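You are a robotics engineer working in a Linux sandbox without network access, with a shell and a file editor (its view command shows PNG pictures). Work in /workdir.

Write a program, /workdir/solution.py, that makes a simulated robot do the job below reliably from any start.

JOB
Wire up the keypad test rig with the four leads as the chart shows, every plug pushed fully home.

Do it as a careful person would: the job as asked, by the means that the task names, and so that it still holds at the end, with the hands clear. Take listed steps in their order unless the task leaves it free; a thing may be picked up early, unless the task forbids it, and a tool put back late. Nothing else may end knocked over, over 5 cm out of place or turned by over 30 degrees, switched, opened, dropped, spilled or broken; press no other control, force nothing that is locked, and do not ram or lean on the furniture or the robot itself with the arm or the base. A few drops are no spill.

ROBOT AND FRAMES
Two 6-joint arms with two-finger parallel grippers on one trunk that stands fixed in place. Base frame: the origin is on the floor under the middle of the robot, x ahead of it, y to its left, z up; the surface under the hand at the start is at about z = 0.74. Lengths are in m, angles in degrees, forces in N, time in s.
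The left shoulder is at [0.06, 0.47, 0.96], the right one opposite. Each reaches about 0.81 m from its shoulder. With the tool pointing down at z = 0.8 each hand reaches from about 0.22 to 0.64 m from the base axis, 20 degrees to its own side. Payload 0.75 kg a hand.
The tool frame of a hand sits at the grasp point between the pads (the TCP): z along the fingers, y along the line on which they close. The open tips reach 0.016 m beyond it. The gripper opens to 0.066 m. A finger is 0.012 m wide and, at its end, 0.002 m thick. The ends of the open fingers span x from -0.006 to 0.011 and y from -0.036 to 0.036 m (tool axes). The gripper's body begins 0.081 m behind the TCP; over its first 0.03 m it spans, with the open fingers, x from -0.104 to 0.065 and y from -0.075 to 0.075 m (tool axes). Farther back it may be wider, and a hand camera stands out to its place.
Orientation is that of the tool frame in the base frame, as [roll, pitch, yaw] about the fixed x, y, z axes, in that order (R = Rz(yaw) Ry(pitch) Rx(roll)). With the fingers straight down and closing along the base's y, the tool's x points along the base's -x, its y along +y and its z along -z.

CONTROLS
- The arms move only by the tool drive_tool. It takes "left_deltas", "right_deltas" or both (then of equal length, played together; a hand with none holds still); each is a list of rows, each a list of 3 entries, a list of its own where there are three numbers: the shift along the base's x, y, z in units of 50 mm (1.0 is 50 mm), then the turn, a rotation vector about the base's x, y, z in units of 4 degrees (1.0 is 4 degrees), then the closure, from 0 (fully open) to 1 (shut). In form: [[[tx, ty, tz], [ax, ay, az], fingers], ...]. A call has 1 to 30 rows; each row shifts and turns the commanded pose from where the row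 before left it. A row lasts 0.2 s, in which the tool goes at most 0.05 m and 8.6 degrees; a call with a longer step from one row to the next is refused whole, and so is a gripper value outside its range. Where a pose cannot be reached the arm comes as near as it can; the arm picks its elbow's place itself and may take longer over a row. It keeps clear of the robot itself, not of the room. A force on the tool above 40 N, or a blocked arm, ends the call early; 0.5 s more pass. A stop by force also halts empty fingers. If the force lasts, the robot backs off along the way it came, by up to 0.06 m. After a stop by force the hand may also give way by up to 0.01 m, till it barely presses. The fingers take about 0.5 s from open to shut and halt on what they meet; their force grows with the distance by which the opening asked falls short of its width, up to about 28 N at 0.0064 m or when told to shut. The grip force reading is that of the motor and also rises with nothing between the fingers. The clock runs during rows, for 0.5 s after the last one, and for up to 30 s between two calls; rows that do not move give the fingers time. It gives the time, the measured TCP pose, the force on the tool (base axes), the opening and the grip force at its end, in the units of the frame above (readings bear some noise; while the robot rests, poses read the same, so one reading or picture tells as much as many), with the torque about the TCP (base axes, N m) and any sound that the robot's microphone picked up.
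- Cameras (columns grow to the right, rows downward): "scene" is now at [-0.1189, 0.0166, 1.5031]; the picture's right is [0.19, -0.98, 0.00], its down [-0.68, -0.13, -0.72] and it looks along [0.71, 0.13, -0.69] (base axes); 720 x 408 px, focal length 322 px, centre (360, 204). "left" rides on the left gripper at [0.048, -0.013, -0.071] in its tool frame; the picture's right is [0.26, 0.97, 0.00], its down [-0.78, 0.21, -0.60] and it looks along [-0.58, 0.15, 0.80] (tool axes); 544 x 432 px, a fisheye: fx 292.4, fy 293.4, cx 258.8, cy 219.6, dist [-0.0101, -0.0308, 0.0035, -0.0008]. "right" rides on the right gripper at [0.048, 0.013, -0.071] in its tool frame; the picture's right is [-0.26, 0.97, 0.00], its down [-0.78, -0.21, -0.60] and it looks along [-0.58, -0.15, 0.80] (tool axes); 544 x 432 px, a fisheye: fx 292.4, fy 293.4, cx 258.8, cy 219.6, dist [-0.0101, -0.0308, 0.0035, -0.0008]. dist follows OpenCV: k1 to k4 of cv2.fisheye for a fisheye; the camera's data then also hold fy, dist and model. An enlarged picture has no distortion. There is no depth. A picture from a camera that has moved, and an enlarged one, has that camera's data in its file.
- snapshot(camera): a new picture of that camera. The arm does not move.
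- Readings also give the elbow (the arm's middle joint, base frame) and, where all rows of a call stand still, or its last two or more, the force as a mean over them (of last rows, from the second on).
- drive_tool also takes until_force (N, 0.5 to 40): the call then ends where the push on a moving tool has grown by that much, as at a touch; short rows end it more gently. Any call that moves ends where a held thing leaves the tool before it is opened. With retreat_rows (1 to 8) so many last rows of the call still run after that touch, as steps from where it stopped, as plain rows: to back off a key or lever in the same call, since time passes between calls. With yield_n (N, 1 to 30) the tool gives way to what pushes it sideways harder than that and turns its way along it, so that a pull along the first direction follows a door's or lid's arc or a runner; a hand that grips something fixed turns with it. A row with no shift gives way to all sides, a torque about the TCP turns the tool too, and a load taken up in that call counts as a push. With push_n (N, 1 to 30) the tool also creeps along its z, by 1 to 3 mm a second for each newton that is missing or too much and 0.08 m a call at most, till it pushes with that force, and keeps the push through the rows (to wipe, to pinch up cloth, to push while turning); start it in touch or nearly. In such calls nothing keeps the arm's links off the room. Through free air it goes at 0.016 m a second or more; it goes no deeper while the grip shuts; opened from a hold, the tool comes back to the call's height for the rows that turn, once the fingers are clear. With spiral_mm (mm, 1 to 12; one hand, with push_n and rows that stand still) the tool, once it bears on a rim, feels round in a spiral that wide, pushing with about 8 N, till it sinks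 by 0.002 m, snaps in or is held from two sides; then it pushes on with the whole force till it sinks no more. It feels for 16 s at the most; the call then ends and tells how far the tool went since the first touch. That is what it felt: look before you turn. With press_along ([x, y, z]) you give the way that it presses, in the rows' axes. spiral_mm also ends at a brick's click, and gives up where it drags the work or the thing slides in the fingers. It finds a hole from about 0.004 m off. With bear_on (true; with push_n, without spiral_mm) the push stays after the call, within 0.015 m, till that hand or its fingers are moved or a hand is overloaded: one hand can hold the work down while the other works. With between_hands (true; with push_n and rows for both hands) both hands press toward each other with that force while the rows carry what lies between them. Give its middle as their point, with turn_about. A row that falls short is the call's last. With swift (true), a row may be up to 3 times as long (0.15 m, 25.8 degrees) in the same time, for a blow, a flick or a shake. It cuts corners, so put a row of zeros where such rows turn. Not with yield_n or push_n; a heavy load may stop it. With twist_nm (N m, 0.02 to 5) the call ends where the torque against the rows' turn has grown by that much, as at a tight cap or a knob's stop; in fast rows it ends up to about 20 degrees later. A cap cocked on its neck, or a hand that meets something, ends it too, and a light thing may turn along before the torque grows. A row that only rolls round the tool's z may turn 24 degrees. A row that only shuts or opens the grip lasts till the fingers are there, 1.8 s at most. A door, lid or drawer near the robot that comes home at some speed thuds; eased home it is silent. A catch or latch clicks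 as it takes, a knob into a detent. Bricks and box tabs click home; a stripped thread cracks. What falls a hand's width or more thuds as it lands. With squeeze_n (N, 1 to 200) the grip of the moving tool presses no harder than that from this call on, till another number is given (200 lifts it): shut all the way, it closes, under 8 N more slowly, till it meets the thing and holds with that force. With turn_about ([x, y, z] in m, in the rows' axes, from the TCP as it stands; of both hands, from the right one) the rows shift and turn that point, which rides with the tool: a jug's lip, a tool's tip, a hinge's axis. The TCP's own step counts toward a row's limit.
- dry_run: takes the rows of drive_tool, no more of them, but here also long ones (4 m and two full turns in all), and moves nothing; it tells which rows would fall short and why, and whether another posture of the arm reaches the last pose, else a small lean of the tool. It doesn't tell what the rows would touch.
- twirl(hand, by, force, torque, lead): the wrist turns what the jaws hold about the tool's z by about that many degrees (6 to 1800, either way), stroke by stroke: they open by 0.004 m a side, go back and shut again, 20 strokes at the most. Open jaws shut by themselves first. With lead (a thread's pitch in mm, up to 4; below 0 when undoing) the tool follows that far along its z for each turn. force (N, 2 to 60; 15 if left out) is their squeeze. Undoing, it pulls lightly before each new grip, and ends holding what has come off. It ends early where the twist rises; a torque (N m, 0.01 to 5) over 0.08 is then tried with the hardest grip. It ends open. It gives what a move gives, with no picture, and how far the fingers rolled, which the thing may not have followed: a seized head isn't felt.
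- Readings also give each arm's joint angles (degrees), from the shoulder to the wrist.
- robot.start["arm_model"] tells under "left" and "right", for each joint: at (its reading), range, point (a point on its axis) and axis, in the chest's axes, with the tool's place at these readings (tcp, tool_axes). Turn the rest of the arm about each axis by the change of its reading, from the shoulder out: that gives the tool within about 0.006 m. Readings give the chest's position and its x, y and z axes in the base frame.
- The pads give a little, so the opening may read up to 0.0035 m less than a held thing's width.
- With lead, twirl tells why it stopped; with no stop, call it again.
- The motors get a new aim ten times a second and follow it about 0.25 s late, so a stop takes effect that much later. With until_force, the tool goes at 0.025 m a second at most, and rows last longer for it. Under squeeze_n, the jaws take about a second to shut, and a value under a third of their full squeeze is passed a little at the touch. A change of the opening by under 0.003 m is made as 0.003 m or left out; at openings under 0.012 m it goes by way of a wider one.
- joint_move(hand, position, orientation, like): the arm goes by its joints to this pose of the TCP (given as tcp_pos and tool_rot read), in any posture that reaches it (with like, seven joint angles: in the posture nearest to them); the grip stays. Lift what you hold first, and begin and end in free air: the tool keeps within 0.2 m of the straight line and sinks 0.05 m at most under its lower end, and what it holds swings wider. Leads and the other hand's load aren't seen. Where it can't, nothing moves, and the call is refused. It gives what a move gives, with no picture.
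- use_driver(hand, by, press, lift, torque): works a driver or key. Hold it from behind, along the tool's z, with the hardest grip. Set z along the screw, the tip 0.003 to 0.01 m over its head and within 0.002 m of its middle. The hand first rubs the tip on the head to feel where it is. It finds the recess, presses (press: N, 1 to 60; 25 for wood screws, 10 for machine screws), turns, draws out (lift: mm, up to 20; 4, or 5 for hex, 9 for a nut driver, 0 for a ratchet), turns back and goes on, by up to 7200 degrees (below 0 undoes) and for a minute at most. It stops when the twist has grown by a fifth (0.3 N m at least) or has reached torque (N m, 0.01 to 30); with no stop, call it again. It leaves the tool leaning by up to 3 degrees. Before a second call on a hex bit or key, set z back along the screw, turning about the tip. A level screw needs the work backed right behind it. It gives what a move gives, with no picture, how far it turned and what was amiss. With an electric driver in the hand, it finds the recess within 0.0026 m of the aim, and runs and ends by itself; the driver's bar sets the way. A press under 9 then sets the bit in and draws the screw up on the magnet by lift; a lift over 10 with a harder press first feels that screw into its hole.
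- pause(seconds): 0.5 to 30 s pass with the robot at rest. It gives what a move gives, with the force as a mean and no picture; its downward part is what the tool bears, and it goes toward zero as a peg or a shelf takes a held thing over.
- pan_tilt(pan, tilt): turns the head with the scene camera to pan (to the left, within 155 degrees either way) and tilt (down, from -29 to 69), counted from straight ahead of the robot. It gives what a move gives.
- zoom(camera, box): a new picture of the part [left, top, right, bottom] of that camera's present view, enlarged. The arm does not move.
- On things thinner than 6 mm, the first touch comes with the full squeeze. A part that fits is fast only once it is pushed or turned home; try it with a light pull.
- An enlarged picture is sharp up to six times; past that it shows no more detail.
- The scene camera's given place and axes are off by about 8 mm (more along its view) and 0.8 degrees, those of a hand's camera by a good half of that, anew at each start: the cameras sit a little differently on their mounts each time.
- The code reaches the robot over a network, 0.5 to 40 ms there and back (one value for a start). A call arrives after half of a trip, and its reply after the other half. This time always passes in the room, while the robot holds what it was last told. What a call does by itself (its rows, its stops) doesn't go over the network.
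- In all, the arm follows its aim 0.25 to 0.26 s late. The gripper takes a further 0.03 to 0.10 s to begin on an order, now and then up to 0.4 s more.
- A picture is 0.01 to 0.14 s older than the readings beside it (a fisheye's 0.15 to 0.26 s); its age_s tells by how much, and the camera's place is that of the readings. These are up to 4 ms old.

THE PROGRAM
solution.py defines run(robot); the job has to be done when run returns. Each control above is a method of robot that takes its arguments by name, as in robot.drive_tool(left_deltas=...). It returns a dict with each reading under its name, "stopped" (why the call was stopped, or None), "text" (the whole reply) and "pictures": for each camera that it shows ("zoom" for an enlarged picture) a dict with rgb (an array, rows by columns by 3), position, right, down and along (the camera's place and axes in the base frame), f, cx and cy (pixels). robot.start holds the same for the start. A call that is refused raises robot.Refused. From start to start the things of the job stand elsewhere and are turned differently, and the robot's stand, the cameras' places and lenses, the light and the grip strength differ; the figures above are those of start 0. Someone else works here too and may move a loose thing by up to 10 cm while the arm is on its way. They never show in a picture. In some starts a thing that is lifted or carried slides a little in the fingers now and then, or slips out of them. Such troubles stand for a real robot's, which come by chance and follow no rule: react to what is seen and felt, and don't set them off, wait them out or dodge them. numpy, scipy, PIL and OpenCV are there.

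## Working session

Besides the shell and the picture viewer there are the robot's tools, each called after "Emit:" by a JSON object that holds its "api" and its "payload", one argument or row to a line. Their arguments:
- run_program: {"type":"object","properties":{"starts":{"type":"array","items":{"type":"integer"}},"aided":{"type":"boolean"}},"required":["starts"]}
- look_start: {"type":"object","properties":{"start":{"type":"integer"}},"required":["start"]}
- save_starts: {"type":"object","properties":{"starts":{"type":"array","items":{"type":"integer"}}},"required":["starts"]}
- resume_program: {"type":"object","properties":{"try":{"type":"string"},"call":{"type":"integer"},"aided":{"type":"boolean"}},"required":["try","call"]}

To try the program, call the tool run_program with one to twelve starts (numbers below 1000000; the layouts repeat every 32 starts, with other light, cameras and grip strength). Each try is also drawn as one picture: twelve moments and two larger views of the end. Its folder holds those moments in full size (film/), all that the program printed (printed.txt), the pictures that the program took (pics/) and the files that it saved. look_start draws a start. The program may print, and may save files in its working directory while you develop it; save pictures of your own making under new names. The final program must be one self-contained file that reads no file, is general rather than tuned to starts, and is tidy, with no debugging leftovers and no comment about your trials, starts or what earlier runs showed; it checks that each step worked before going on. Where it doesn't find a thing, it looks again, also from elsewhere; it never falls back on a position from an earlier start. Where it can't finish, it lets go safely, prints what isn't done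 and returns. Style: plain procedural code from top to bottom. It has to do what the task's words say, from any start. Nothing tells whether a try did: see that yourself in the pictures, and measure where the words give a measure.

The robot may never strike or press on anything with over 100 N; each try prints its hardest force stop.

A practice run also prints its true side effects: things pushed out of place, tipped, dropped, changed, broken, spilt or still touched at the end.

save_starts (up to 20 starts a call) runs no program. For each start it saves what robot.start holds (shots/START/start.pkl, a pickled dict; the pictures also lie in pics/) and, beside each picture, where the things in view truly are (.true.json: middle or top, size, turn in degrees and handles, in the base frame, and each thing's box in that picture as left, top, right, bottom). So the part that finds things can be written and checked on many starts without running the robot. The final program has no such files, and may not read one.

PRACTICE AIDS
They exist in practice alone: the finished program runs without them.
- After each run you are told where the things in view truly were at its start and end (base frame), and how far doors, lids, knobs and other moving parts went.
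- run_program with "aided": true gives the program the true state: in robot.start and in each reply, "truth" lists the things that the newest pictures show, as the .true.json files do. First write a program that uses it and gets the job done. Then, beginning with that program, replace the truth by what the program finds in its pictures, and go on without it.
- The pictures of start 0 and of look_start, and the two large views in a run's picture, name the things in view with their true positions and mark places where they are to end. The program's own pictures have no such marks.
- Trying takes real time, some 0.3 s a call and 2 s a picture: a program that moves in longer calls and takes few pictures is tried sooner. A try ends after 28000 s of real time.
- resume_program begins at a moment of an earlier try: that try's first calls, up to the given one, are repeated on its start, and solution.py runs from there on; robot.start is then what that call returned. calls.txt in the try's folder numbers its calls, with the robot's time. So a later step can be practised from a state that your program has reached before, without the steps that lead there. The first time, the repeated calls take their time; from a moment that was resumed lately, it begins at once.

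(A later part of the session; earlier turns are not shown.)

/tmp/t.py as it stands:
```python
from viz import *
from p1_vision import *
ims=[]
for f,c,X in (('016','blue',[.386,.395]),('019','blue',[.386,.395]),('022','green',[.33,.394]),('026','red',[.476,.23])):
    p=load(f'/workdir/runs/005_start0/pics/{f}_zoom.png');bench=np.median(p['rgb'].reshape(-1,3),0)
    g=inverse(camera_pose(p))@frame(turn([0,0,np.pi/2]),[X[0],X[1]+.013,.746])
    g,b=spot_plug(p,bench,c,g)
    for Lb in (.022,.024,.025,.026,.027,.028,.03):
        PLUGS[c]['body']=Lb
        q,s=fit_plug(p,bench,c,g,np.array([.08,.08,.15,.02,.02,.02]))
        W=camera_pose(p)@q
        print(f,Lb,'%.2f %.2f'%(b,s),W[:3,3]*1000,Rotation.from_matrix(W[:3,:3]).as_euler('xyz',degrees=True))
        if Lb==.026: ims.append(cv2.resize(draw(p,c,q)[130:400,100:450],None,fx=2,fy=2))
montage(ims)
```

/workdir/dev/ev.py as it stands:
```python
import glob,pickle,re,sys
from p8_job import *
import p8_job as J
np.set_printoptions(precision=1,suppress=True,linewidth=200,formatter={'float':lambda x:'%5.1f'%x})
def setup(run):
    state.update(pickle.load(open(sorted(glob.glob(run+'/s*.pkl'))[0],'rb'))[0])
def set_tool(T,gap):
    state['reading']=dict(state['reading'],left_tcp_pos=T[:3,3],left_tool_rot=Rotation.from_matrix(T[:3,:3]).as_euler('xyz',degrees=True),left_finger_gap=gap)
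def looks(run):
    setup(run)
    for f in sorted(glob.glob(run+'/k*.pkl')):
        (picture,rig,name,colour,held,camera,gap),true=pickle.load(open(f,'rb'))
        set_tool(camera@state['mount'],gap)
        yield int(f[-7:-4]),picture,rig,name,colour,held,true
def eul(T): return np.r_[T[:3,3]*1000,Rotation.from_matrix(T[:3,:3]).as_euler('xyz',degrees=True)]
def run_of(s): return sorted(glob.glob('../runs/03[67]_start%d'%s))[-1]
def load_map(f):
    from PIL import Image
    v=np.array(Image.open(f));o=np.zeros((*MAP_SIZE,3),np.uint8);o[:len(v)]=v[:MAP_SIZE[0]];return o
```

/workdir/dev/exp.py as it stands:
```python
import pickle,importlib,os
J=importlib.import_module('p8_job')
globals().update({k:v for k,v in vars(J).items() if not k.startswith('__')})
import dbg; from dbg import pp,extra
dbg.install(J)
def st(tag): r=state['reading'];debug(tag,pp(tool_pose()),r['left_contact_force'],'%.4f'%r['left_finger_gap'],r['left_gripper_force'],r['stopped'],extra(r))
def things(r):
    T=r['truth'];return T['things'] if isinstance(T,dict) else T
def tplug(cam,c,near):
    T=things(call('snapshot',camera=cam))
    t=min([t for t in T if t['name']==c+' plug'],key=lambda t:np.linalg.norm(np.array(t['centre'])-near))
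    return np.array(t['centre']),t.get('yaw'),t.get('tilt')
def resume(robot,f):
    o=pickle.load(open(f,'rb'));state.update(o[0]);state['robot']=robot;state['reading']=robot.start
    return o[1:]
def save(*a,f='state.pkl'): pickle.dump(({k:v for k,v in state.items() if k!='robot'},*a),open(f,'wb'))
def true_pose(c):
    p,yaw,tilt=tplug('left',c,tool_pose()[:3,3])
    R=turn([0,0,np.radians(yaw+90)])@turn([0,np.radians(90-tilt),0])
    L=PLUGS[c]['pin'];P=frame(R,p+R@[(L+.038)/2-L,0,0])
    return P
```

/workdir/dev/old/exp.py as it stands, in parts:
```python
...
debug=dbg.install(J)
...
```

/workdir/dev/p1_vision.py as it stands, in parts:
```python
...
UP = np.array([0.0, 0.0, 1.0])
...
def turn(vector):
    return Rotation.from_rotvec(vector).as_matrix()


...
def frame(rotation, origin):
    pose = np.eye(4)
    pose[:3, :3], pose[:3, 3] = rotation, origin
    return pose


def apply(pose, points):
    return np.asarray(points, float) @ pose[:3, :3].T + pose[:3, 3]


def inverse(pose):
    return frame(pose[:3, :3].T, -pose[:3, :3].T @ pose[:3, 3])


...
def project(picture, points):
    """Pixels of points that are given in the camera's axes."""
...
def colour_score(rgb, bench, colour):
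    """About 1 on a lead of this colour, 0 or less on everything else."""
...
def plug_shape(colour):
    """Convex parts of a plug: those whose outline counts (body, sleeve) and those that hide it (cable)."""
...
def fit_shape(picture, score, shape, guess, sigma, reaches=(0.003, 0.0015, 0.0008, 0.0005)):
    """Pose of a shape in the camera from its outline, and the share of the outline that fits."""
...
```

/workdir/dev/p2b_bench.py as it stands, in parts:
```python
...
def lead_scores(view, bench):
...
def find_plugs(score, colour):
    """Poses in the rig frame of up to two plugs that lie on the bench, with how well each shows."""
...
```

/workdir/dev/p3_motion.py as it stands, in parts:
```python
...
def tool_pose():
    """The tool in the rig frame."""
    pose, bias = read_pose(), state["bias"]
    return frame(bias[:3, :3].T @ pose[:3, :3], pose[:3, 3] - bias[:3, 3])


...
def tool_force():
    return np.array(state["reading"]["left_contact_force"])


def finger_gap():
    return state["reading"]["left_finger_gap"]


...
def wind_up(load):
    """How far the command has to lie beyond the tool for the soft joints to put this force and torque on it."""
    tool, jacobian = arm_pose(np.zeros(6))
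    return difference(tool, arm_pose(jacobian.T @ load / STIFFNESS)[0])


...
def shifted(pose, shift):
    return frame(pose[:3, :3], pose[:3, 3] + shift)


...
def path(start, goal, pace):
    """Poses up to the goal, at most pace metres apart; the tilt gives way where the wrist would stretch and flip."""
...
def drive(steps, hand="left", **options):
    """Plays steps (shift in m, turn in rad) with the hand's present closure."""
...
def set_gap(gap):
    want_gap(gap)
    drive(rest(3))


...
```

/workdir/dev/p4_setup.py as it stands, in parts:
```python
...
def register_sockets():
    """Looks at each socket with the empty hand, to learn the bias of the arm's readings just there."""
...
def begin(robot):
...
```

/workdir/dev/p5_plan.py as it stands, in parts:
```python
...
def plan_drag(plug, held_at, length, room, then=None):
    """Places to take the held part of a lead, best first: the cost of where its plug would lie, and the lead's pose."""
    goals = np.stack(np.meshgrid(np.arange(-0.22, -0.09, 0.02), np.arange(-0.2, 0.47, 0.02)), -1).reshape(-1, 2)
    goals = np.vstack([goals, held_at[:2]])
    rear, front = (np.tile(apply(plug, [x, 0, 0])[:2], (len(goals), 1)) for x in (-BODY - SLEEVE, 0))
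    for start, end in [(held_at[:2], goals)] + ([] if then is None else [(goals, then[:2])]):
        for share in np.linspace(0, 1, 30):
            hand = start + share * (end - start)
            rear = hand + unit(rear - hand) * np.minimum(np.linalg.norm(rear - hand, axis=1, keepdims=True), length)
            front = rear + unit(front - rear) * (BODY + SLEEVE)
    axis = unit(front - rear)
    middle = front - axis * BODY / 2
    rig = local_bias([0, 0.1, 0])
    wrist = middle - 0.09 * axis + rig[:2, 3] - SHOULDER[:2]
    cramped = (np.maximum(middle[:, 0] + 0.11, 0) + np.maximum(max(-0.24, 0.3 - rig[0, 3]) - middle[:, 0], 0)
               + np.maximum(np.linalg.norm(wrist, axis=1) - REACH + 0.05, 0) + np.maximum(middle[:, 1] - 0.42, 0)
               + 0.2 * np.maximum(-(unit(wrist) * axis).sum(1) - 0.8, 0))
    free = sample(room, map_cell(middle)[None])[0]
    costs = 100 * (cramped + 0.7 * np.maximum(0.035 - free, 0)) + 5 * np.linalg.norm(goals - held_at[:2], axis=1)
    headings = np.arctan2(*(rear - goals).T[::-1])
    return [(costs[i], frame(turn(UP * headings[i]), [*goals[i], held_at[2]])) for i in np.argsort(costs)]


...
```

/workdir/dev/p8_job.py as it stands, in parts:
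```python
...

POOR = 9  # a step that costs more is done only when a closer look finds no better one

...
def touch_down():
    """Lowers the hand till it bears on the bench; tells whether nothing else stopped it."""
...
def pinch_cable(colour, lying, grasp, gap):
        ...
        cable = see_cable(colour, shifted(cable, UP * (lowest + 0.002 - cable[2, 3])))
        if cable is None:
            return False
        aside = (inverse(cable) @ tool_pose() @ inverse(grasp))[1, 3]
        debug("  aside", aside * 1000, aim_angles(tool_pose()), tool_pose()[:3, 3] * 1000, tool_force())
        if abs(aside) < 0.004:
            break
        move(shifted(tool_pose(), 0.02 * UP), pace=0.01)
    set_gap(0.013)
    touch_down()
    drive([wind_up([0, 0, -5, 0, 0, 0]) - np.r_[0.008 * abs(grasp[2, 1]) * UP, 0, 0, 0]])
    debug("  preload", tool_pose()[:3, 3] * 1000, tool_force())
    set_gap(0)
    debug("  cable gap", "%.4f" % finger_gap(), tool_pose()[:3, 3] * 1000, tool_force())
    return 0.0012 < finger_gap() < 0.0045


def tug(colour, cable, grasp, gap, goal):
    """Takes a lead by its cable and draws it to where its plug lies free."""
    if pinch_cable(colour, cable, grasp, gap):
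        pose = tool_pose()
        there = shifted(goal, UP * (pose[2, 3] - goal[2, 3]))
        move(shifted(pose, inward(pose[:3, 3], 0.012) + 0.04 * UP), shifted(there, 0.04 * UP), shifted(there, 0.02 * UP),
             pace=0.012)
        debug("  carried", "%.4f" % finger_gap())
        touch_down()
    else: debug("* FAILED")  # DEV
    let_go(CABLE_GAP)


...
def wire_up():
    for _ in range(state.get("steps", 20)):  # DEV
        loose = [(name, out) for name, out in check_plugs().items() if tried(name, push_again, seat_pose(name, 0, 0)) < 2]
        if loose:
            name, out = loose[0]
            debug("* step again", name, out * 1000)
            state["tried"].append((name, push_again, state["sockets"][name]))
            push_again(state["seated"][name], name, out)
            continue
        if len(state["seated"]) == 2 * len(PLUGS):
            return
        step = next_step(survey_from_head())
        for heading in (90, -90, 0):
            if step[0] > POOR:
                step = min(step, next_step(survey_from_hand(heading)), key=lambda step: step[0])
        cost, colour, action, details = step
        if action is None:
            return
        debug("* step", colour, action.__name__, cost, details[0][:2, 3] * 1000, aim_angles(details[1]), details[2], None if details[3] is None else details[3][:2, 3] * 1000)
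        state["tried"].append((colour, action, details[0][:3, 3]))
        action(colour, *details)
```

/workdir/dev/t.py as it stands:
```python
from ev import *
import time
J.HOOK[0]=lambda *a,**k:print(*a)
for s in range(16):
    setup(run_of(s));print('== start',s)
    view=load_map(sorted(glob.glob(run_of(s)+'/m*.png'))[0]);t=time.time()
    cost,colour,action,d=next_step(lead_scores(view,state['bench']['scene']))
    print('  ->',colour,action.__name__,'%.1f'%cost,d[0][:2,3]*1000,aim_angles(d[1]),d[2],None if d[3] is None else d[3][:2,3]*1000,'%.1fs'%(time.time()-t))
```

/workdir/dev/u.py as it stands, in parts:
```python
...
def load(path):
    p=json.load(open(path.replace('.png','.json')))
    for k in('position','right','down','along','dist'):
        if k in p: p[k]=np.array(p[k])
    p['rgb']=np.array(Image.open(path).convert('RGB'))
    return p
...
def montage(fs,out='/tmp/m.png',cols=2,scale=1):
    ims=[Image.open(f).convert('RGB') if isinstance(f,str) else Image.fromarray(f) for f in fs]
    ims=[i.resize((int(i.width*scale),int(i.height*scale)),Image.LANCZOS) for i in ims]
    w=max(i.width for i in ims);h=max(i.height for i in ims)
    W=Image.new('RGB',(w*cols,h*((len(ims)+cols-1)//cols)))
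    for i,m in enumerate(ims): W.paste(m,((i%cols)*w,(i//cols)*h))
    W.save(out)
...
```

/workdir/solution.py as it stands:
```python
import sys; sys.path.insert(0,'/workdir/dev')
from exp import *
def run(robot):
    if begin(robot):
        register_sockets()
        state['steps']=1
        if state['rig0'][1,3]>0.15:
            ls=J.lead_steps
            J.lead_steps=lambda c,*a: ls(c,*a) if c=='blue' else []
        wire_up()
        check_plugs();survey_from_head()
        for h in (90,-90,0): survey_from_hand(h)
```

```bash
cd /workdir/dev; cat > p9_run.py <<'EOF'
from p8_job import *


def run(robot):
    try:
        if not begin(robot):
            print("Not done: the boxes or the chart could not be made out, so nothing is wired.")
            return
        register_sockets()
        wire_up()
    except robot.Refused as refusal:
        print("The robot refused a call:", refusal)
        set_gap(CABLE_GAP)
    for colour, ends in state.get("wiring", {}).items():
        for name in ends:
            if name not in state["seated"]:
                print(f"Not done: the {colour} lead is not plugged into {name}.")
EOF
cat > build.py <<'EOF'
"""Joins the parts into one file without the debugging statements."""
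import ast,re,sys,glob
out=[]
for f in sorted(glob.glob('/workdir/dev/p[0-9]*_*.py'),key=lambda f:f.split('/')[-1].replace('_',' ')):
    src=open(f).read();lines=src.split('\n');drop=set()
    for n in ast.walk(ast.parse(src)):
        if isinstance(n,ast.Expr) and isinstance(n.value,ast.Call) and getattr(n.value.func,'id','')=='debug':
            drop|=set(range(n.lineno-1,n.end_lineno))
    keep=[l for i,l in enumerate(lines) if i not in drop and not l.endswith('# DEV') and not re.match(r'from p\d\w* import',l)]
    out.append('\n'.join(keep).strip('\n'))
text=re.sub(r'\n{4,}','\n\n\n','\n\n\n'.join(out))+'\n'
ast.parse(text)
open(sys.argv[1] if len(sys.argv)>1 else '/workdir/solution.py','w').write(text)
print(len(text.split('\n')),'lines; longest',max(map(len,text.split('\n'))))
EOF
ls ../runs/038_start2 ../runs/038_start2/film; cat ../runs/038_start2/log.txt | tail -40 | cut -c1-220
```

```text
../runs/038_start2:
calls.txt
d001.jpg
d001.pkl
d002.jpg
d002.pkl
d003.jpg
d003.pkl
d004.jpg
d004.pkl
d005.jpg
d005.pkl
d006.jpg
d006.pkl
d007.jpg
d007.pkl
d008.jpg
d008.pkl
d009.jpg
d009.pkl
d010.jpg
d010.pkl
d011.jpg
d011.pkl
d012.jpg
d012.pkl
d013.jpg
d013.pkl
d014.jpg
d014.pkl
d015.jpg
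d015.pkl
d016.jpg
d016.pkl
d018.jpg
d018.pkl
d019.jpg
d019.pkl
d020.jpg
d020.pkl
film
film.png
log.txt
m017.png
m021.png
m022.png
m023.png
m024.png
pics
printed.txt
s017.pkl
s021.pkl
s022.pkl
s023.pkl
s024.pkl
solution.py

../runs/038_start2/film:
00_0s.png
01_7s.png
02_16s.png
03_21s.png
04_34s.png
05_41s.png
06_58s.png
07_63s.png
08_77s.png
09_87s.png
10_99s.png
11_99s.png
  10.3  sockets [[-0.04  0.01  0.01  0.04  0.07  0.05  0.05  0.01 -0.06 -0.12]
 [ 0.05  0.03  0.05  0.01 -0.   -0.03  0.   -0.   -0.01 -0.08]]
  14.5 #001 reg A 0 22 [526.73  65.77 784.36] mm [ 1.74  0.1  -1.83] deg [-6.9  3.7  2.6]
  15.9 #002 reg A 0 25 [527.22  65.46 784.16] mm [ 1.83 -0.33 -1.72] deg [-7.   1.1  4.9]
  18.0 #003 reg C 0 59 [527.62  66.18 784.71] mm [ 1.95 -0.34 -1.68] deg [-0.5  1.5 -6.2]
  19.5 #004 reg C 0 48 [529.53  66.21 785.37] mm [ 1.98 -0.89 -1.66] deg [-5.4  2.   3.5]
  21.2 #005 reg TRIG 0 42 [528.31  66.18 784.88] mm [ 2.02 -0.41 -1.56] deg [ 1.4  0.6 -6.9]
  22.6 #006 reg TRIG 0 49 [527.69  66.19 784.95] mm [ 2.01 -0.26 -1.61] deg [-8.   4.4  3.9]
  24.5 #007 reg ROWS 0 42 [527.74  66.43 783.98] mm [ 2.06 -0.9  -1.51] deg [-6.3  8.1  3. ]
  26.0 #008 reg ROWS 0 39 [527.91  66.32 784.74] mm [ 2.05 -0.32 -1.6 ] deg [-6.6  7.2  4.2]
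  27.7 #009 reg COLS 0 68 [527.88  66.34 784.13] mm [ 2.08 -0.86 -1.41] deg [-3.8  6.6 -1.6]
  29.2 #010 reg COLS 0 62 [527.67  66.69 784.73] mm [ 2.01 -0.64 -1.44] deg [-9.9  9.6  1.9]
  30.9 #011 reg START -10 82 [527.69  66.47 783.51] mm [ 2.03 -0.83 -1.41] deg [  8.6 -11.9  -4.8]
  32.4 #012 reg START -10 68 [527.3   66.63 783.72] mm [ 1.98 -0.62 -1.61] deg [-8.8 11.5  2.2]
  34.1 #013 reg LAMP -25 74 [527.03  66.52 782.46] mm [ 2.01 -0.95 -1.49] deg [  9.1 -11.8  -5.6]
  35.6 #014 reg LAMP -25 80 [526.54  66.35 782.33] mm [ 2.06 -0.79 -1.5 ] deg [-9.5 11.4  3.4]
  37.5 #015 reg 5 V -45 57 [525.97  65.89 780.5 ] mm [ 1.91 -1.19 -1.19] deg [-4.4 10.7  4.4]
  39.0 #016 reg 5 V -40 58 [526.33  66.17 781.35] mm [ 1.98 -0.79 -1.29] deg [-11.9  14.7   4.4]
  45.5 #017 survey call 47
  45.5    options red [(array([-71.99, 252.51]), 94), (array([ -25.11, -136.19]), -81)] 0 [(3.1, 'connect')]
  45.5    options green [(array([-172.73,  299.02]), 98), (array([ -94.88, -197.72]), -80)] 3 [(3.2, 'connect')]
  45.5    options yellow [(array([-14.9 , 215.84]), 80), (array([ -90.73, -278.8 ]), -90)] 3 [(-1.5, 'tug')]
  45.5    options blue [(array([-228.49,  278.22]), 94), (array([-172.  , -292.38]), -81)] 0 [(0.3, 'connect')]
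  45.5  * step yellow tug -1.46 [-39.49 100.51] [-20.  22. -12.] 0.03 [-221.35  160.14]
  54.0 #018   cable 25
  55.3 #019   cable 25
  59.7    touch 8.10 [-38.01 101.28 -23.34] [-11.2  10.6  11.3]
  61.6    touch 0.00 [-37.81 101.08 -23.34] [-7.1  5.6 10.1]
  61.6 #020   cable 25
  61.6    aside -2.25 [ 55.65  22.07 -12.08] [-37.81 101.08 -23.34] [-7.1  5.6 10.1]
  64.8    touch 0.00 [-37.71 100.88 -24.74] [-8.8  8.9  8.3]
  65.6    preload [-37.61 100.98 -24.84] [-10.6   8.5  16.5]
  66.9    cable gap 0.0028 [-38.51 101.48 -25.74] [-8.1  6.9 17.1]
  72.2    carried 0.0025
  74.1    touch 13.70 [-220.81  158.88  -24.34] [0.9 0.  5. ]
  76.0    touch 1.40 [-220.61  158.78  -25.74] [-1.2  0.5 10.2]
  82.2 #021 survey call 69
  86.6 #022 hand survey call 71
  94.5 #023 hand survey call 74
  98.8 #024 hand survey call 76
```

```bash
cd /workdir/dev; python -c "
from u import *
from PIL import Image
import numpy as np
r='../runs/038_start2/'
a=np.array(Image.open(r+'m017.png'));b=np.array(Image.open(r+'m021.png'))
montage([a[:,150:650],b[:,150:650],r+'d019.jpg',r+'d020.jpg'],cols=2,scale=1.5)
"
```

```text
(no output)
```

View /tmp/m.png

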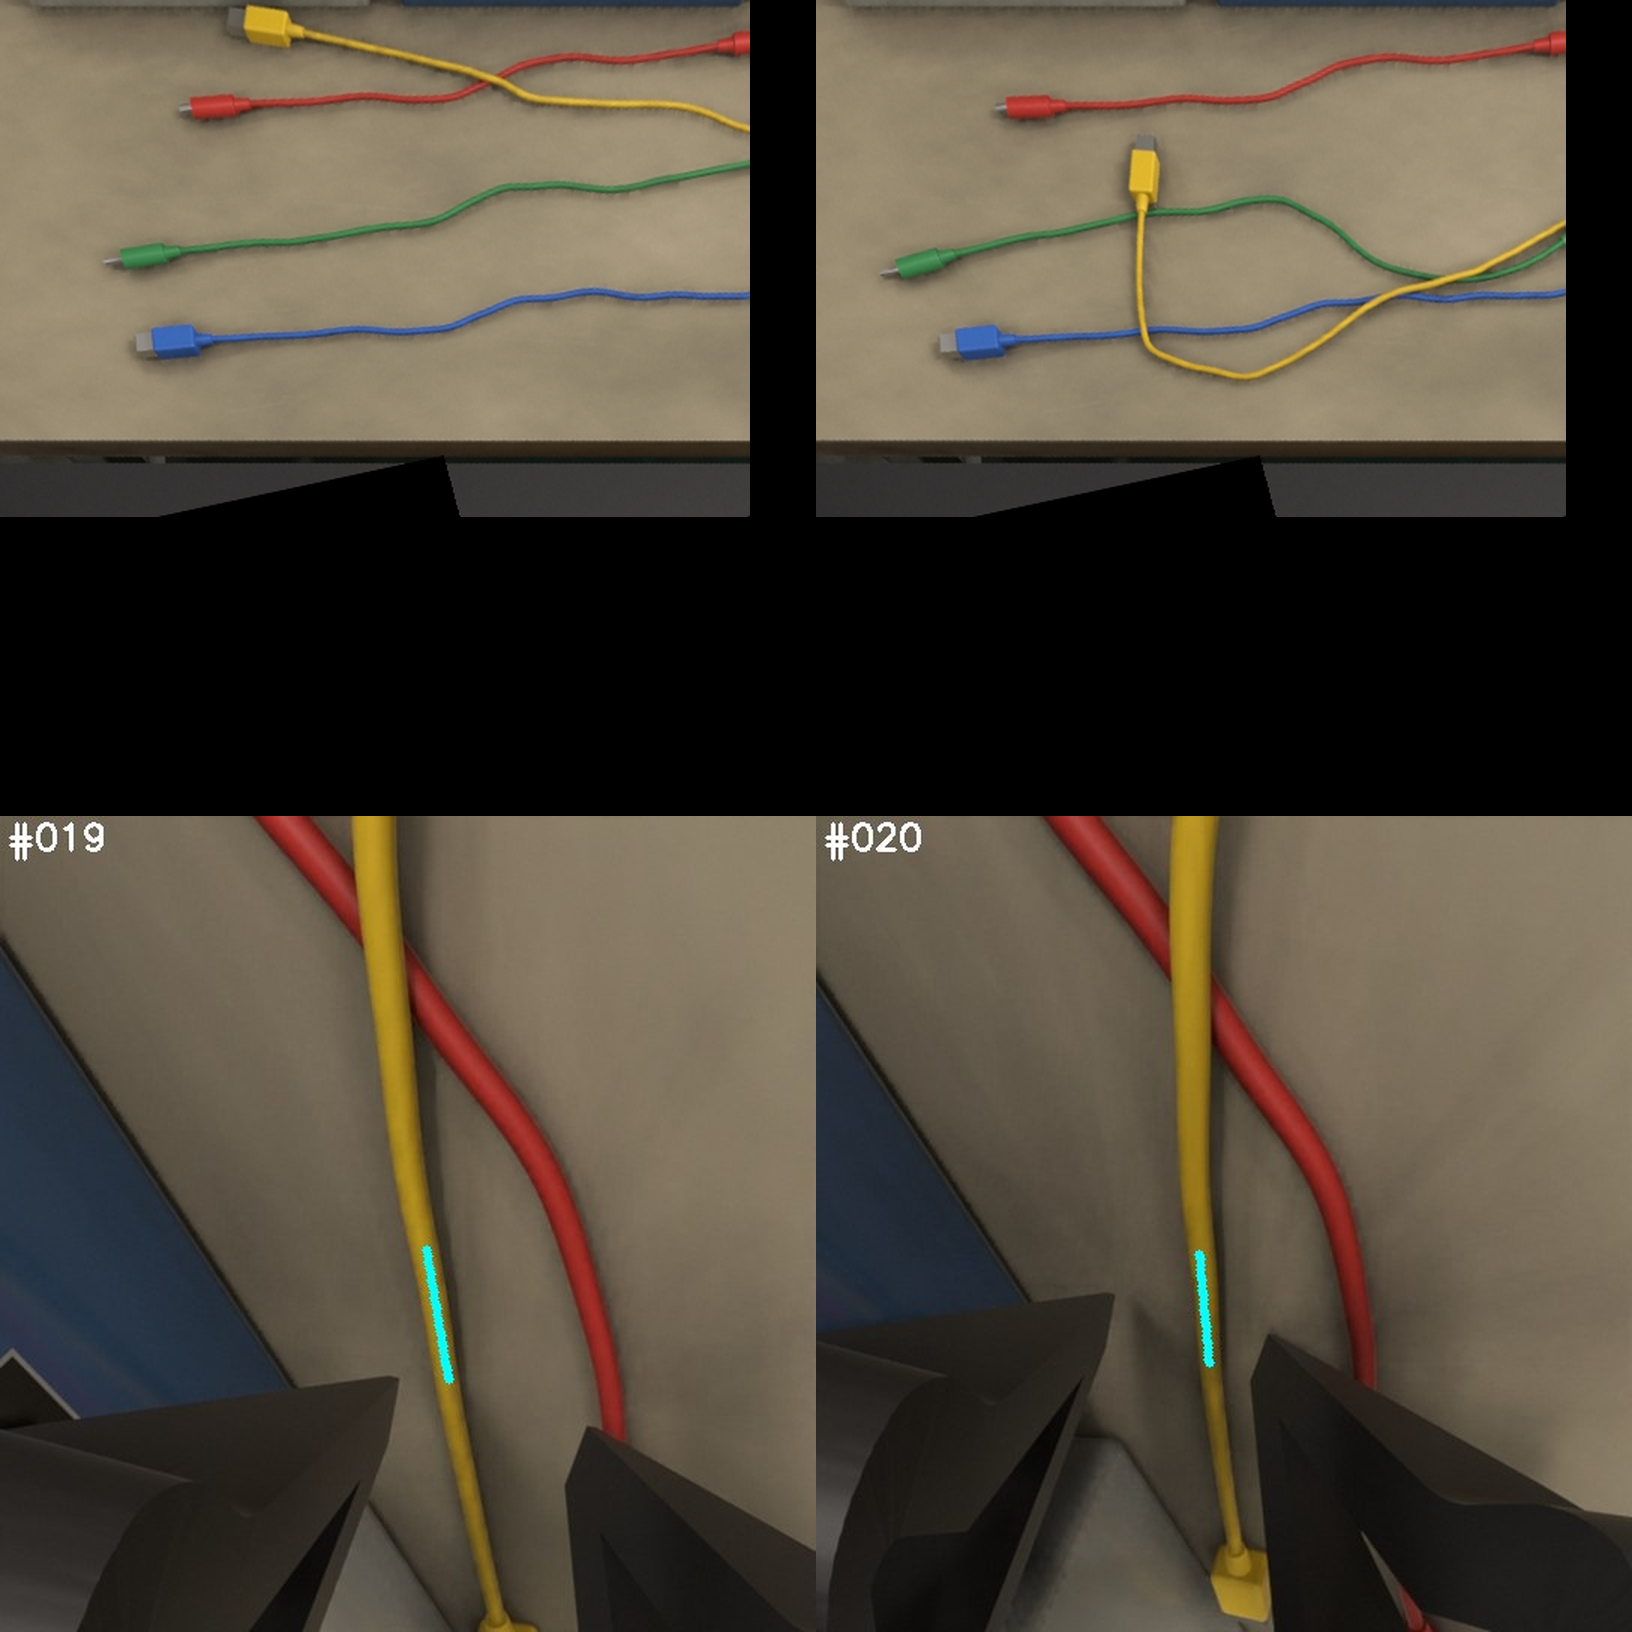

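```bash
cd /workdir/dev; cat > /tmp/a.py <<'EOF'
from ev import *
from u import *
ims=[]
for s in (2,5,7,14):
    r='../runs/038_start%d'%s;setup(r)
    st=pickle.load(open(sorted(glob.glob(r+'/s*.pkl'))[-4],'rb'))[0]
    fs=sorted(glob.glob(r+'/pics/*_zoom.png'),key=lambda f:int(f.split('/')[-1].split('_')[0]))
    p=load(fs[-1]);rig=st['rig_in_head']
    c='blue' if s==14 else 'yellow'
    view=load_map(sorted(glob.glob(r+'/m*.png'))[-4]);sc=lead_scores(view,state['bench']['scene'])
    plug=max((q for q,_ in find_plugs(sc[c],c)),key=lambda q:q[1,3])
    score=colour_score(p['rgb'],state['bench']['scene'],c)
    import viz;viz.V=J
    for roll in (0,90):
        g=rig@shifted(plug,UP*(0.0015 if roll else 0)-0.0015*UP)@frame(turn([np.radians(roll),0,0]),[0,0,0])
        pose,share=fit_shape(p,score,plug_shape(c),g,np.array([0.01,0.02,0.2,0.005,0.005,0.0002] if not roll else [0.01,0.2,0.02,0.005,0.0002,0.005]),(0.004,0.002,0.001))
        print(s,roll,share,eul(inverse(rig)@pose))
    q=project(p,apply(rig@plug,[-0.014,0,0])).astype(int)
    ims.append(cv2.resize(p['rgb'][max(0,q[1]-40):q[1]+40,max(0,q[0]-40):q[0]+40],None,fx=5,fy=5,interpolation=cv2.INTER_CUBIC))
montage(ims,cols=4)
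EOF
PYTHONPATH=. python /tmp/a.py
```

```text
Traceback (most recent call last):
  File "/tmp/a.py", line 1, in <module>
    from ev import *
  File "/workdir/dev/ev.py", line 2, in <module>
    from p8_job import *
  File "/workdir/dev/p8_job.py", line 1, in <module>
    from p7_insert import *
  File "/workdir/dev/p7_insert.py", line 1, in <module>
    from p6_plug import *
  File "/workdir/dev/p6_plug.py", line 1, in <module>
    from p5_plan import *
  File "/workdir/dev/p5_plan.py", line 1, in <module>
    from p4_setup import *
  File "/workdir/dev/p4_setup.py", line 1, in <module>
    from p3_motion import *
  File "/workdir/dev/p3_motion.py", line 1, in <module>
    from p2b_bench import *
  File "/workdir/dev/p2b_bench.py", line 1, in <module>
    from p2_rig import *
  File "/workdir/dev/p2_rig.py", line 1, in <module>
    from p1_vision import *
  File "/workdir/dev/p1_vision.py", line 4, in <module>
    import cv2
ModuleNotFoundError: No module named 'cv2'
```

View /tmp/m.png

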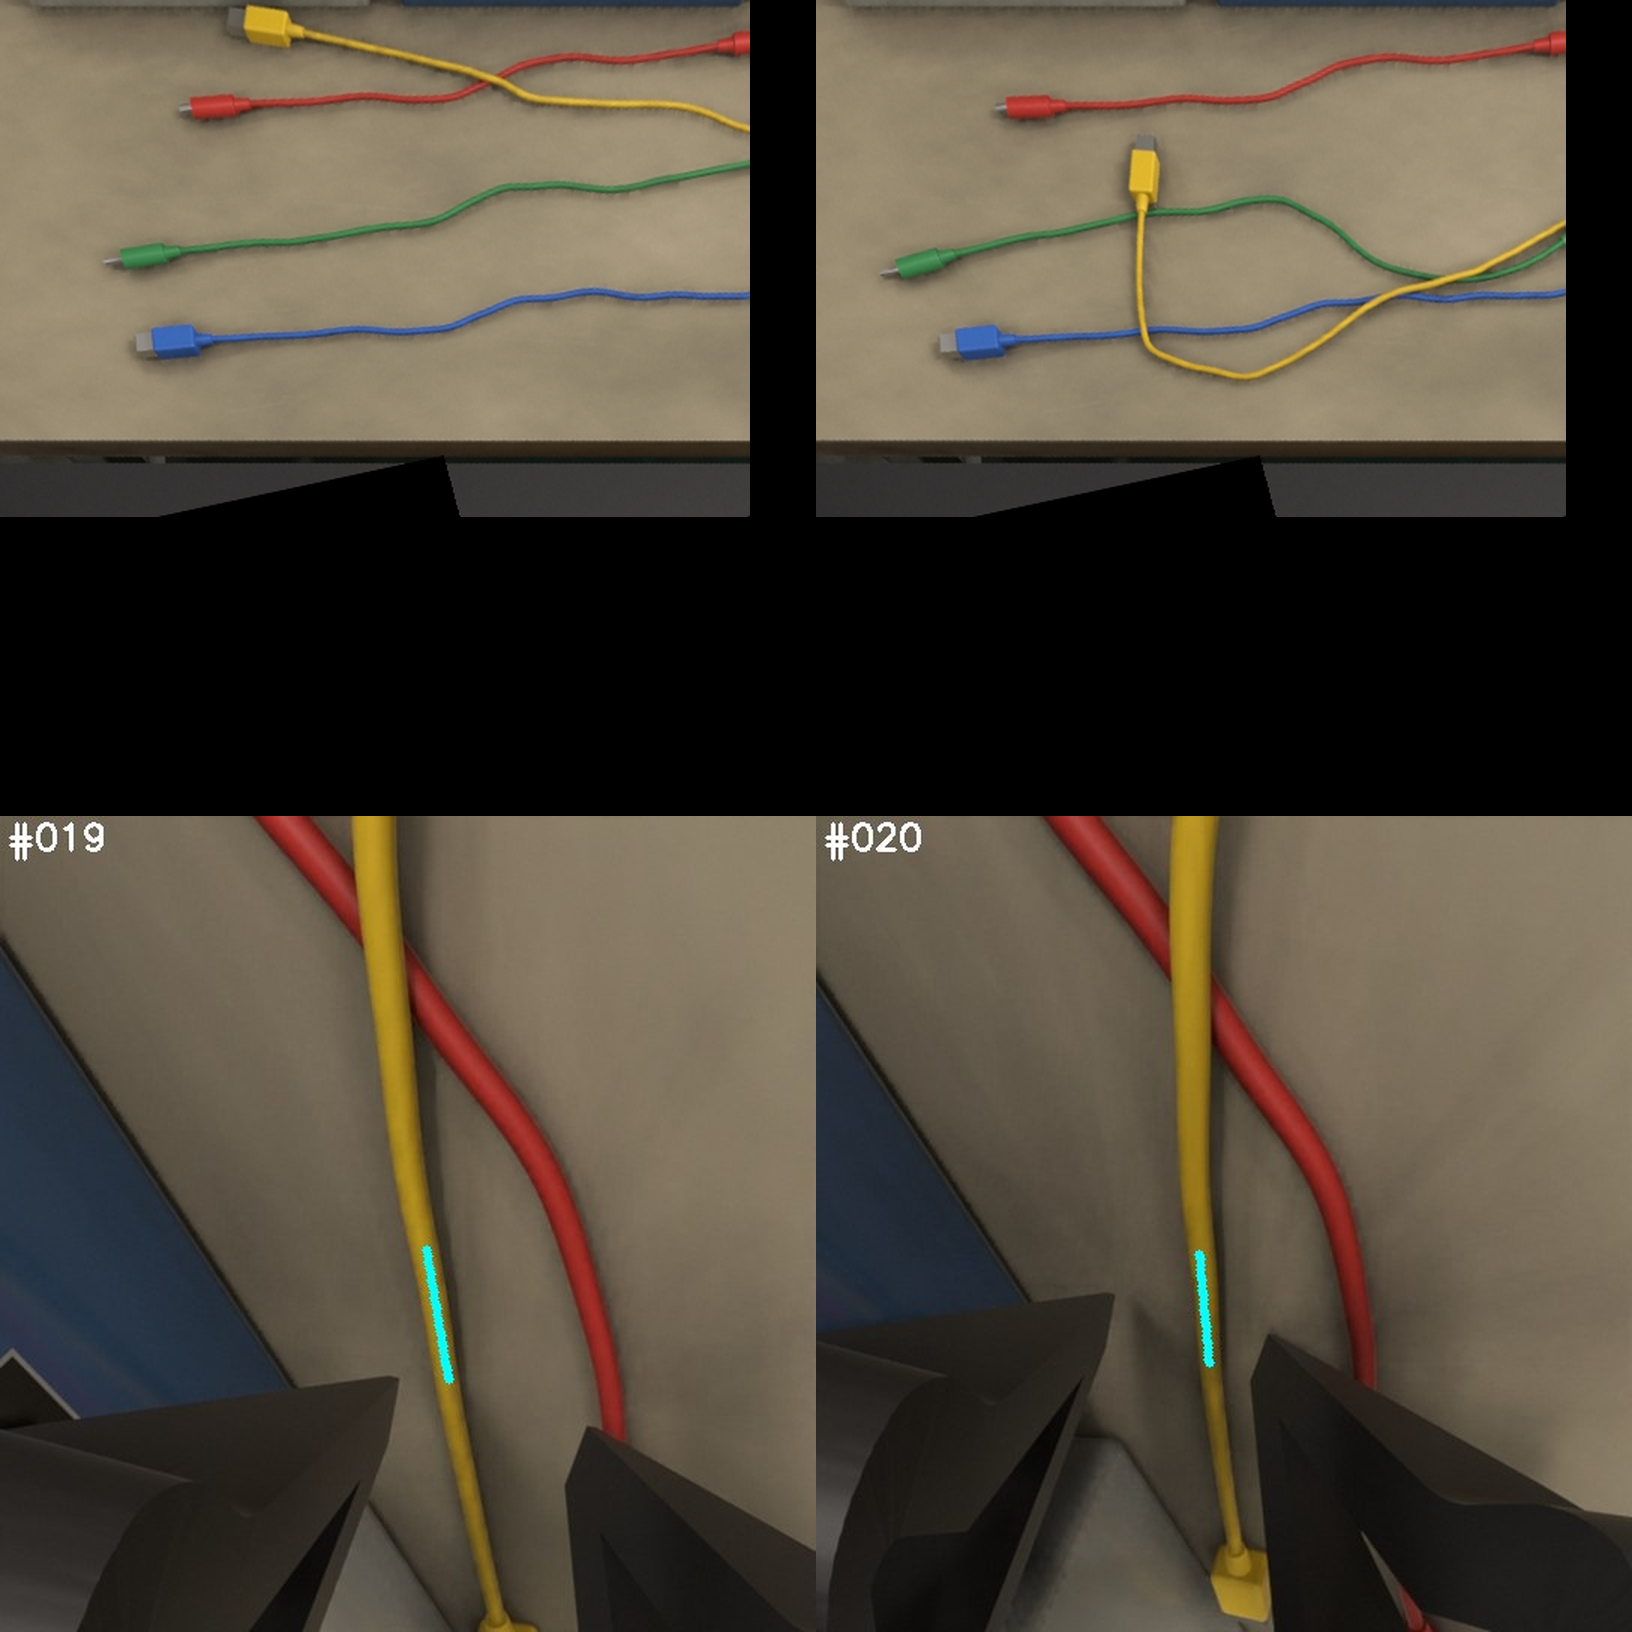

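```bash
cd /workdir/dev; cp /tmp/a.py a.py; python a.py
```

```text
2 0 0.9622641509433962 [-102.71  161.14  -38.53    0.5     0.98   -3.59]
2 90 0.7692307692307693 [-104.76  159.69  -37.01   89.76    0.43   -5.99]
5 0 0.9607843137254902 [-98.83 220.06 -38.52   0.72   0.56  18.31]
5 90 0.66 [-100.52  217.71  -37.     89.69    0.05   14.37]
7 0 0.8035714285714286 [-81.81  92.43 -38.51   0.02   0.36  70.25]
7 90 0.7857142857142857 [-83.32  92.5  -37.01  90.13  -0.01  73.6 ]
14 0 0.9838709677419355 [-165.84  487.16  -38.54    0.      0.3   109.08]
14 90 0.8888888888888888 [-167.24  486.51  -37.01   89.93   -0.58  110.62]
```

```bash
cd /workdir/dev; python - <<'EOF'
import re
s=open('p8_job.py').read()
old=s[s.index("    set_gap(0.013)\n    touch_down()"):s.index("def tug(")]
new='''    for press in (5, 8):
        set_gap(0.013)
        touch_down()
        drive([wind_up([0, 0, -press, 0, 0, 0]) - np.r_[0.008 * abs(grasp[2, 1]) * UP, 0, 0, 0]])
        debug("  preload", tool_pose()[:3, 3] * 1000, tool_force())
        set_gap(0)
        debug("  cable gap", "%.4f" % finger_gap(), tool_pose()[:3, 3] * 1000, tool_force())
        if finger_gap() > 0.002:
            break
    return 0.0012 < finger_gap() < 0.0045


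'''
s=s.replace(old,new)
s=s.replace('''    for _ in range(state.get("steps", 20)):  # DEV
''','''    for _ in range(MOST_STEPS):
''')
s=s.replace('''POOR = 9 ''','''MOST_STEPS = 30
POOR = 9 ''')
open('p8_job.py','w').write(s)
s=open('p5_plan.py').read()
s=s.replace("np.arange(-0.2, 0.47, 0.02)","np.arange(-0.2, 0.41, 0.02)")
open('p5_plan.py','w').write(s)
s=open('exp.py').read()
s=s.replace("import_module('p8_job')","import_module('p9_run')")
open('exp.py','w').write(s)
EOF
cat > ../solution.py <<'EOF'
import sys; sys.path.insert(0,'/workdir/dev')
from exp import *
EOF
python build.py /tmp/sol.py; python t.py | grep -- '->'; grep -n "at \|push\|miss" ../runs/038_start3/log.txt | head -40 | cut -c1-200
```

```text
1384 lines; longest 129
  -> red connect 4.8 [-50.6 179.5] [-15.0  26.0 -16.0] 5 V [-225.4 338.2] 2.5s
  -> red connect 4.4 [-63.8 164.1] [ -8.0  26.0 -16.0] 5 V [-225.5 397.4] 2.6s
  -> yellow tug -1.5 [-39.5 100.6] [-20.0  22.0 -12.0] 0.027 [-221.4 160.1] 2.6s
  -> yellow tug -1.4 [-44.8 161.7] [-20.0  22.0 -12.0] 0.027 [-160.6 -61.2] 2.8s
  -> red connect 2.8 [-68.2 211.8] [ -8.0  26.0  -8.0] 5 V [-181.8 317.7] 2.6s
  -> yellow tug -1.4 [-40.5 199.4] [-40.0  22.0 -12.0] 0.032 [-161.4 200.0] 2.7s
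  -> red connect 0.6 [-155.8 184.2] [  0.0  26.0   0.0] 5 V [-222.2 377.1] 2.5s
  -> yellow tug -1.5 [-83.4  19.2] [-180.0  22.0   0.0] 0.022 [-199.4 -158.8] 2.9s
  -> red connect 4.0 [-33.1 231.2] [ -8.0  26.0 -22.0] 5 V [-221.9 258.6] 2.7s
  -> red connect 4.5 [-72.8 217.0] [  0.0  26.0 -16.0] 5 V [-225.0 416.8] 2.5s
  -> red tug 5.8 [-55.1  59.5] [  0.0  22.0 -12.0] 0.022 [-201.1 -40.8] 2.6s
  -> yellow connect 0.7 [-115.5 215.1] [  0.0  26.0   0.0] C [-99.7 417.3] 2.6s
  -> green connect 1.7 [-104.7 210.3] [  0.0  26.0   0.0] TRIG [-221.5 397.2] 2.6s
  -> green connect 0.8 [-100.4 365.8] [  0.0  26.0   0.0] TRIG [-220.1 397.3] 2.7s
  -> yellow connect 1.3 [-114.0 167.7] [  0.0  20.0   0.0] C [-220.2 419.1] 2.7s
  -> red tug -1.2 [-33.6 112.9] [-40.0  22.0 -12.0] 0.032 [-163.3 241.7] 2.6s
35:  77.8    at [-45.37   2.25   0.81]
36:  79.1    at [-38.42  -0.16  -0.47]
40:  79.1    miss [-38.7   -0.73  -0.95] [-51.7  327.31  -1.02] mm [ 0.58 -0.51 -0.32] deg TRUE None
41:  80.5    at [-30.82  -1.31   0.06]
42:  81.7    at [-26.1   -0.69  -0.32]
43:  82.8    at [-19.55  -0.07  -0.01]
47:  82.8    miss [-19.48  -1.02   0.3 ] [-32.48 327.08   0.41] mm [-0.09  0.31 -0.54] deg TRUE None
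48:  84.1    at [-15.28  -0.96  -0.21]
49:  85.2    at [-12.78  -0.42  -0.71]
50:  86.4    at [-10.    -0.16  -0.56]
54:  86.4    miss [-10.17  -0.06  -0.3 ] [-23.17 328.06  -0.07] mm [-0.04  0.81 -0.64] deg TRUE None
56:  87.2    push 0 [-7.37  0.34  0.1 ] 0.00 [0. 0. 0.] [-8.2 -0.6  2. ] [-1.69 20.65  0.37] []
57:  88.0    push 1 [-4.37  0.59  0.3 ] -0.21 [-0.21  0.    0.  ] [-7.3 -0.5  2.4] [-1.59 20.65  0.37] []
58:  88.7    push 2 [-2.77  1.31 -0.8 ] -0.57 [-0.57  0.    0.  ] [-7.1  0.4  1.4] [-1.39 20.66  0.38] []
59:  89.5    push 3 [-0.36  1.73  0.6 ] 0.07 [0.07 0.   0.  ] [-7.   0.6  2.4] [-1.19 20.66  0.4 ] []
60:  90.2    push 4 [ 0.61  1.69 -1.08] 0.14 [0.14 0.   0.  ] [-10.6   1.3   2.6] [-1.08 20.16  0.4 ] []
61:  91.0    push 5 [ 0.71  1.37 -1.37] 1.22 [1.22 0.   0.  ] [-12.4  -1.4   4.2] [-0.62 20.18  0.06] []
62:  91.7    push 6 [ 0.79  0.67 -1.43] 2.92 [2.92 0.   0.  ] [-8.6  1.9  3.7] [-0.92 20.07  0.32] []
63:  92.4    push 7 [ 0.81  0.54 -1.28] 4.64 [ 3.22 -0.31  2.12] [-7.3  0.9  1.6] [-0.75 20.17  0.24] []
64:  93.2    push 8 [ 0.79  0.28 -1.33] 6.39 [ 3.59 -0.57  4.12] [-11.9   1.3  -1.6] [-1.01 20.06  0.59] []
65:  93.9    push 9 [ 0.59  0.3  -1.13] 8.18 [ 3.84 -0.73  6.28] [-14.3   1.2  -3. ] [-0.81 20.07  0.6 ] []
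66:  94.7    push 10 [ 0.61  0.17 -0.97] 10.09 [ 4.06 -0.88  8.47] [-11.4  -0.9  -1. ] [-0.78 20.17  0.42] []
68:  96.6  * pushed A False [-0.22 -1.63 -1.86] [-3.5 -0.6 -2.5]
69: 106.1    at [-45.5    0.66   1.13]
70: 107.4    at [-41.57   1.     1.89]
74: 107.4    miss [-40.95  -1.61   1.92] [-53.95 326.46   1.72] mm [-0.08 -1.11 -0.44] deg TRUE None
75: 108.9    at [-30.59   2.07   0.25]
76: 110.0    at [-25.41  -0.52  -1.14]
77: 111.2    at [-20.31  -0.12  -0.34]
81: 111.2    miss [-20.89   2.06   0.76] [-33.88 330.09   0.36] mm [ 0.   -1.95 -0.25] deg TRUE None
82: 112.4    at [-15.79   1.36   0.06]
83: 113.6    at [-12.41   0.56   0.5 ]
84: 114.7    at [-9.21 -0.44  0.2 ]
88: 114.7    miss [-9.54  0.32 -0.01] [-22.53 328.34  -0.35] mm [ 0.02 -1.68 -0.2 ] deg TRUE None
90: 115.6    push 0 [-7.11  0.52  0.74] 0.00 [0. 0. 0.] [-8.3  0.6  2.5] [-0.29 20.38  0.17] []
91: 116.3    push 1 [-4.81 -0.18 -0.06] 0.05 [0.05 0.   0.  ] [-8.2  1.   2.2] [-0.29 20.38  0.17] []
92: 117.0    push 2 [-2.74 -0.08 -0.21] 0.19 [0.19 0.   0.  ] [-7.1  1.2  2.1] [-0.29 20.28  0.17] []
93: 117.8    push 3 [-0.34 -0.12  0.89] 0.49 [0.49 0.   0.  ] [-8.3  0.7  1.3] [-0.19 20.29  0.18] []
94: 118.5    push 4 [1.64 0.02 0.33] 0.56 [0.56 0.   0.  ] [-8.  -0.1  1.6] [-0.29 20.18  0.17] []
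95: 119.3    push 5 [ 2.92 -0.74 -0.03] 0.92 [0.92 0.   0.  ] [-10.2   0.8   3.8] [-0.12 20.09  0.37] []
```

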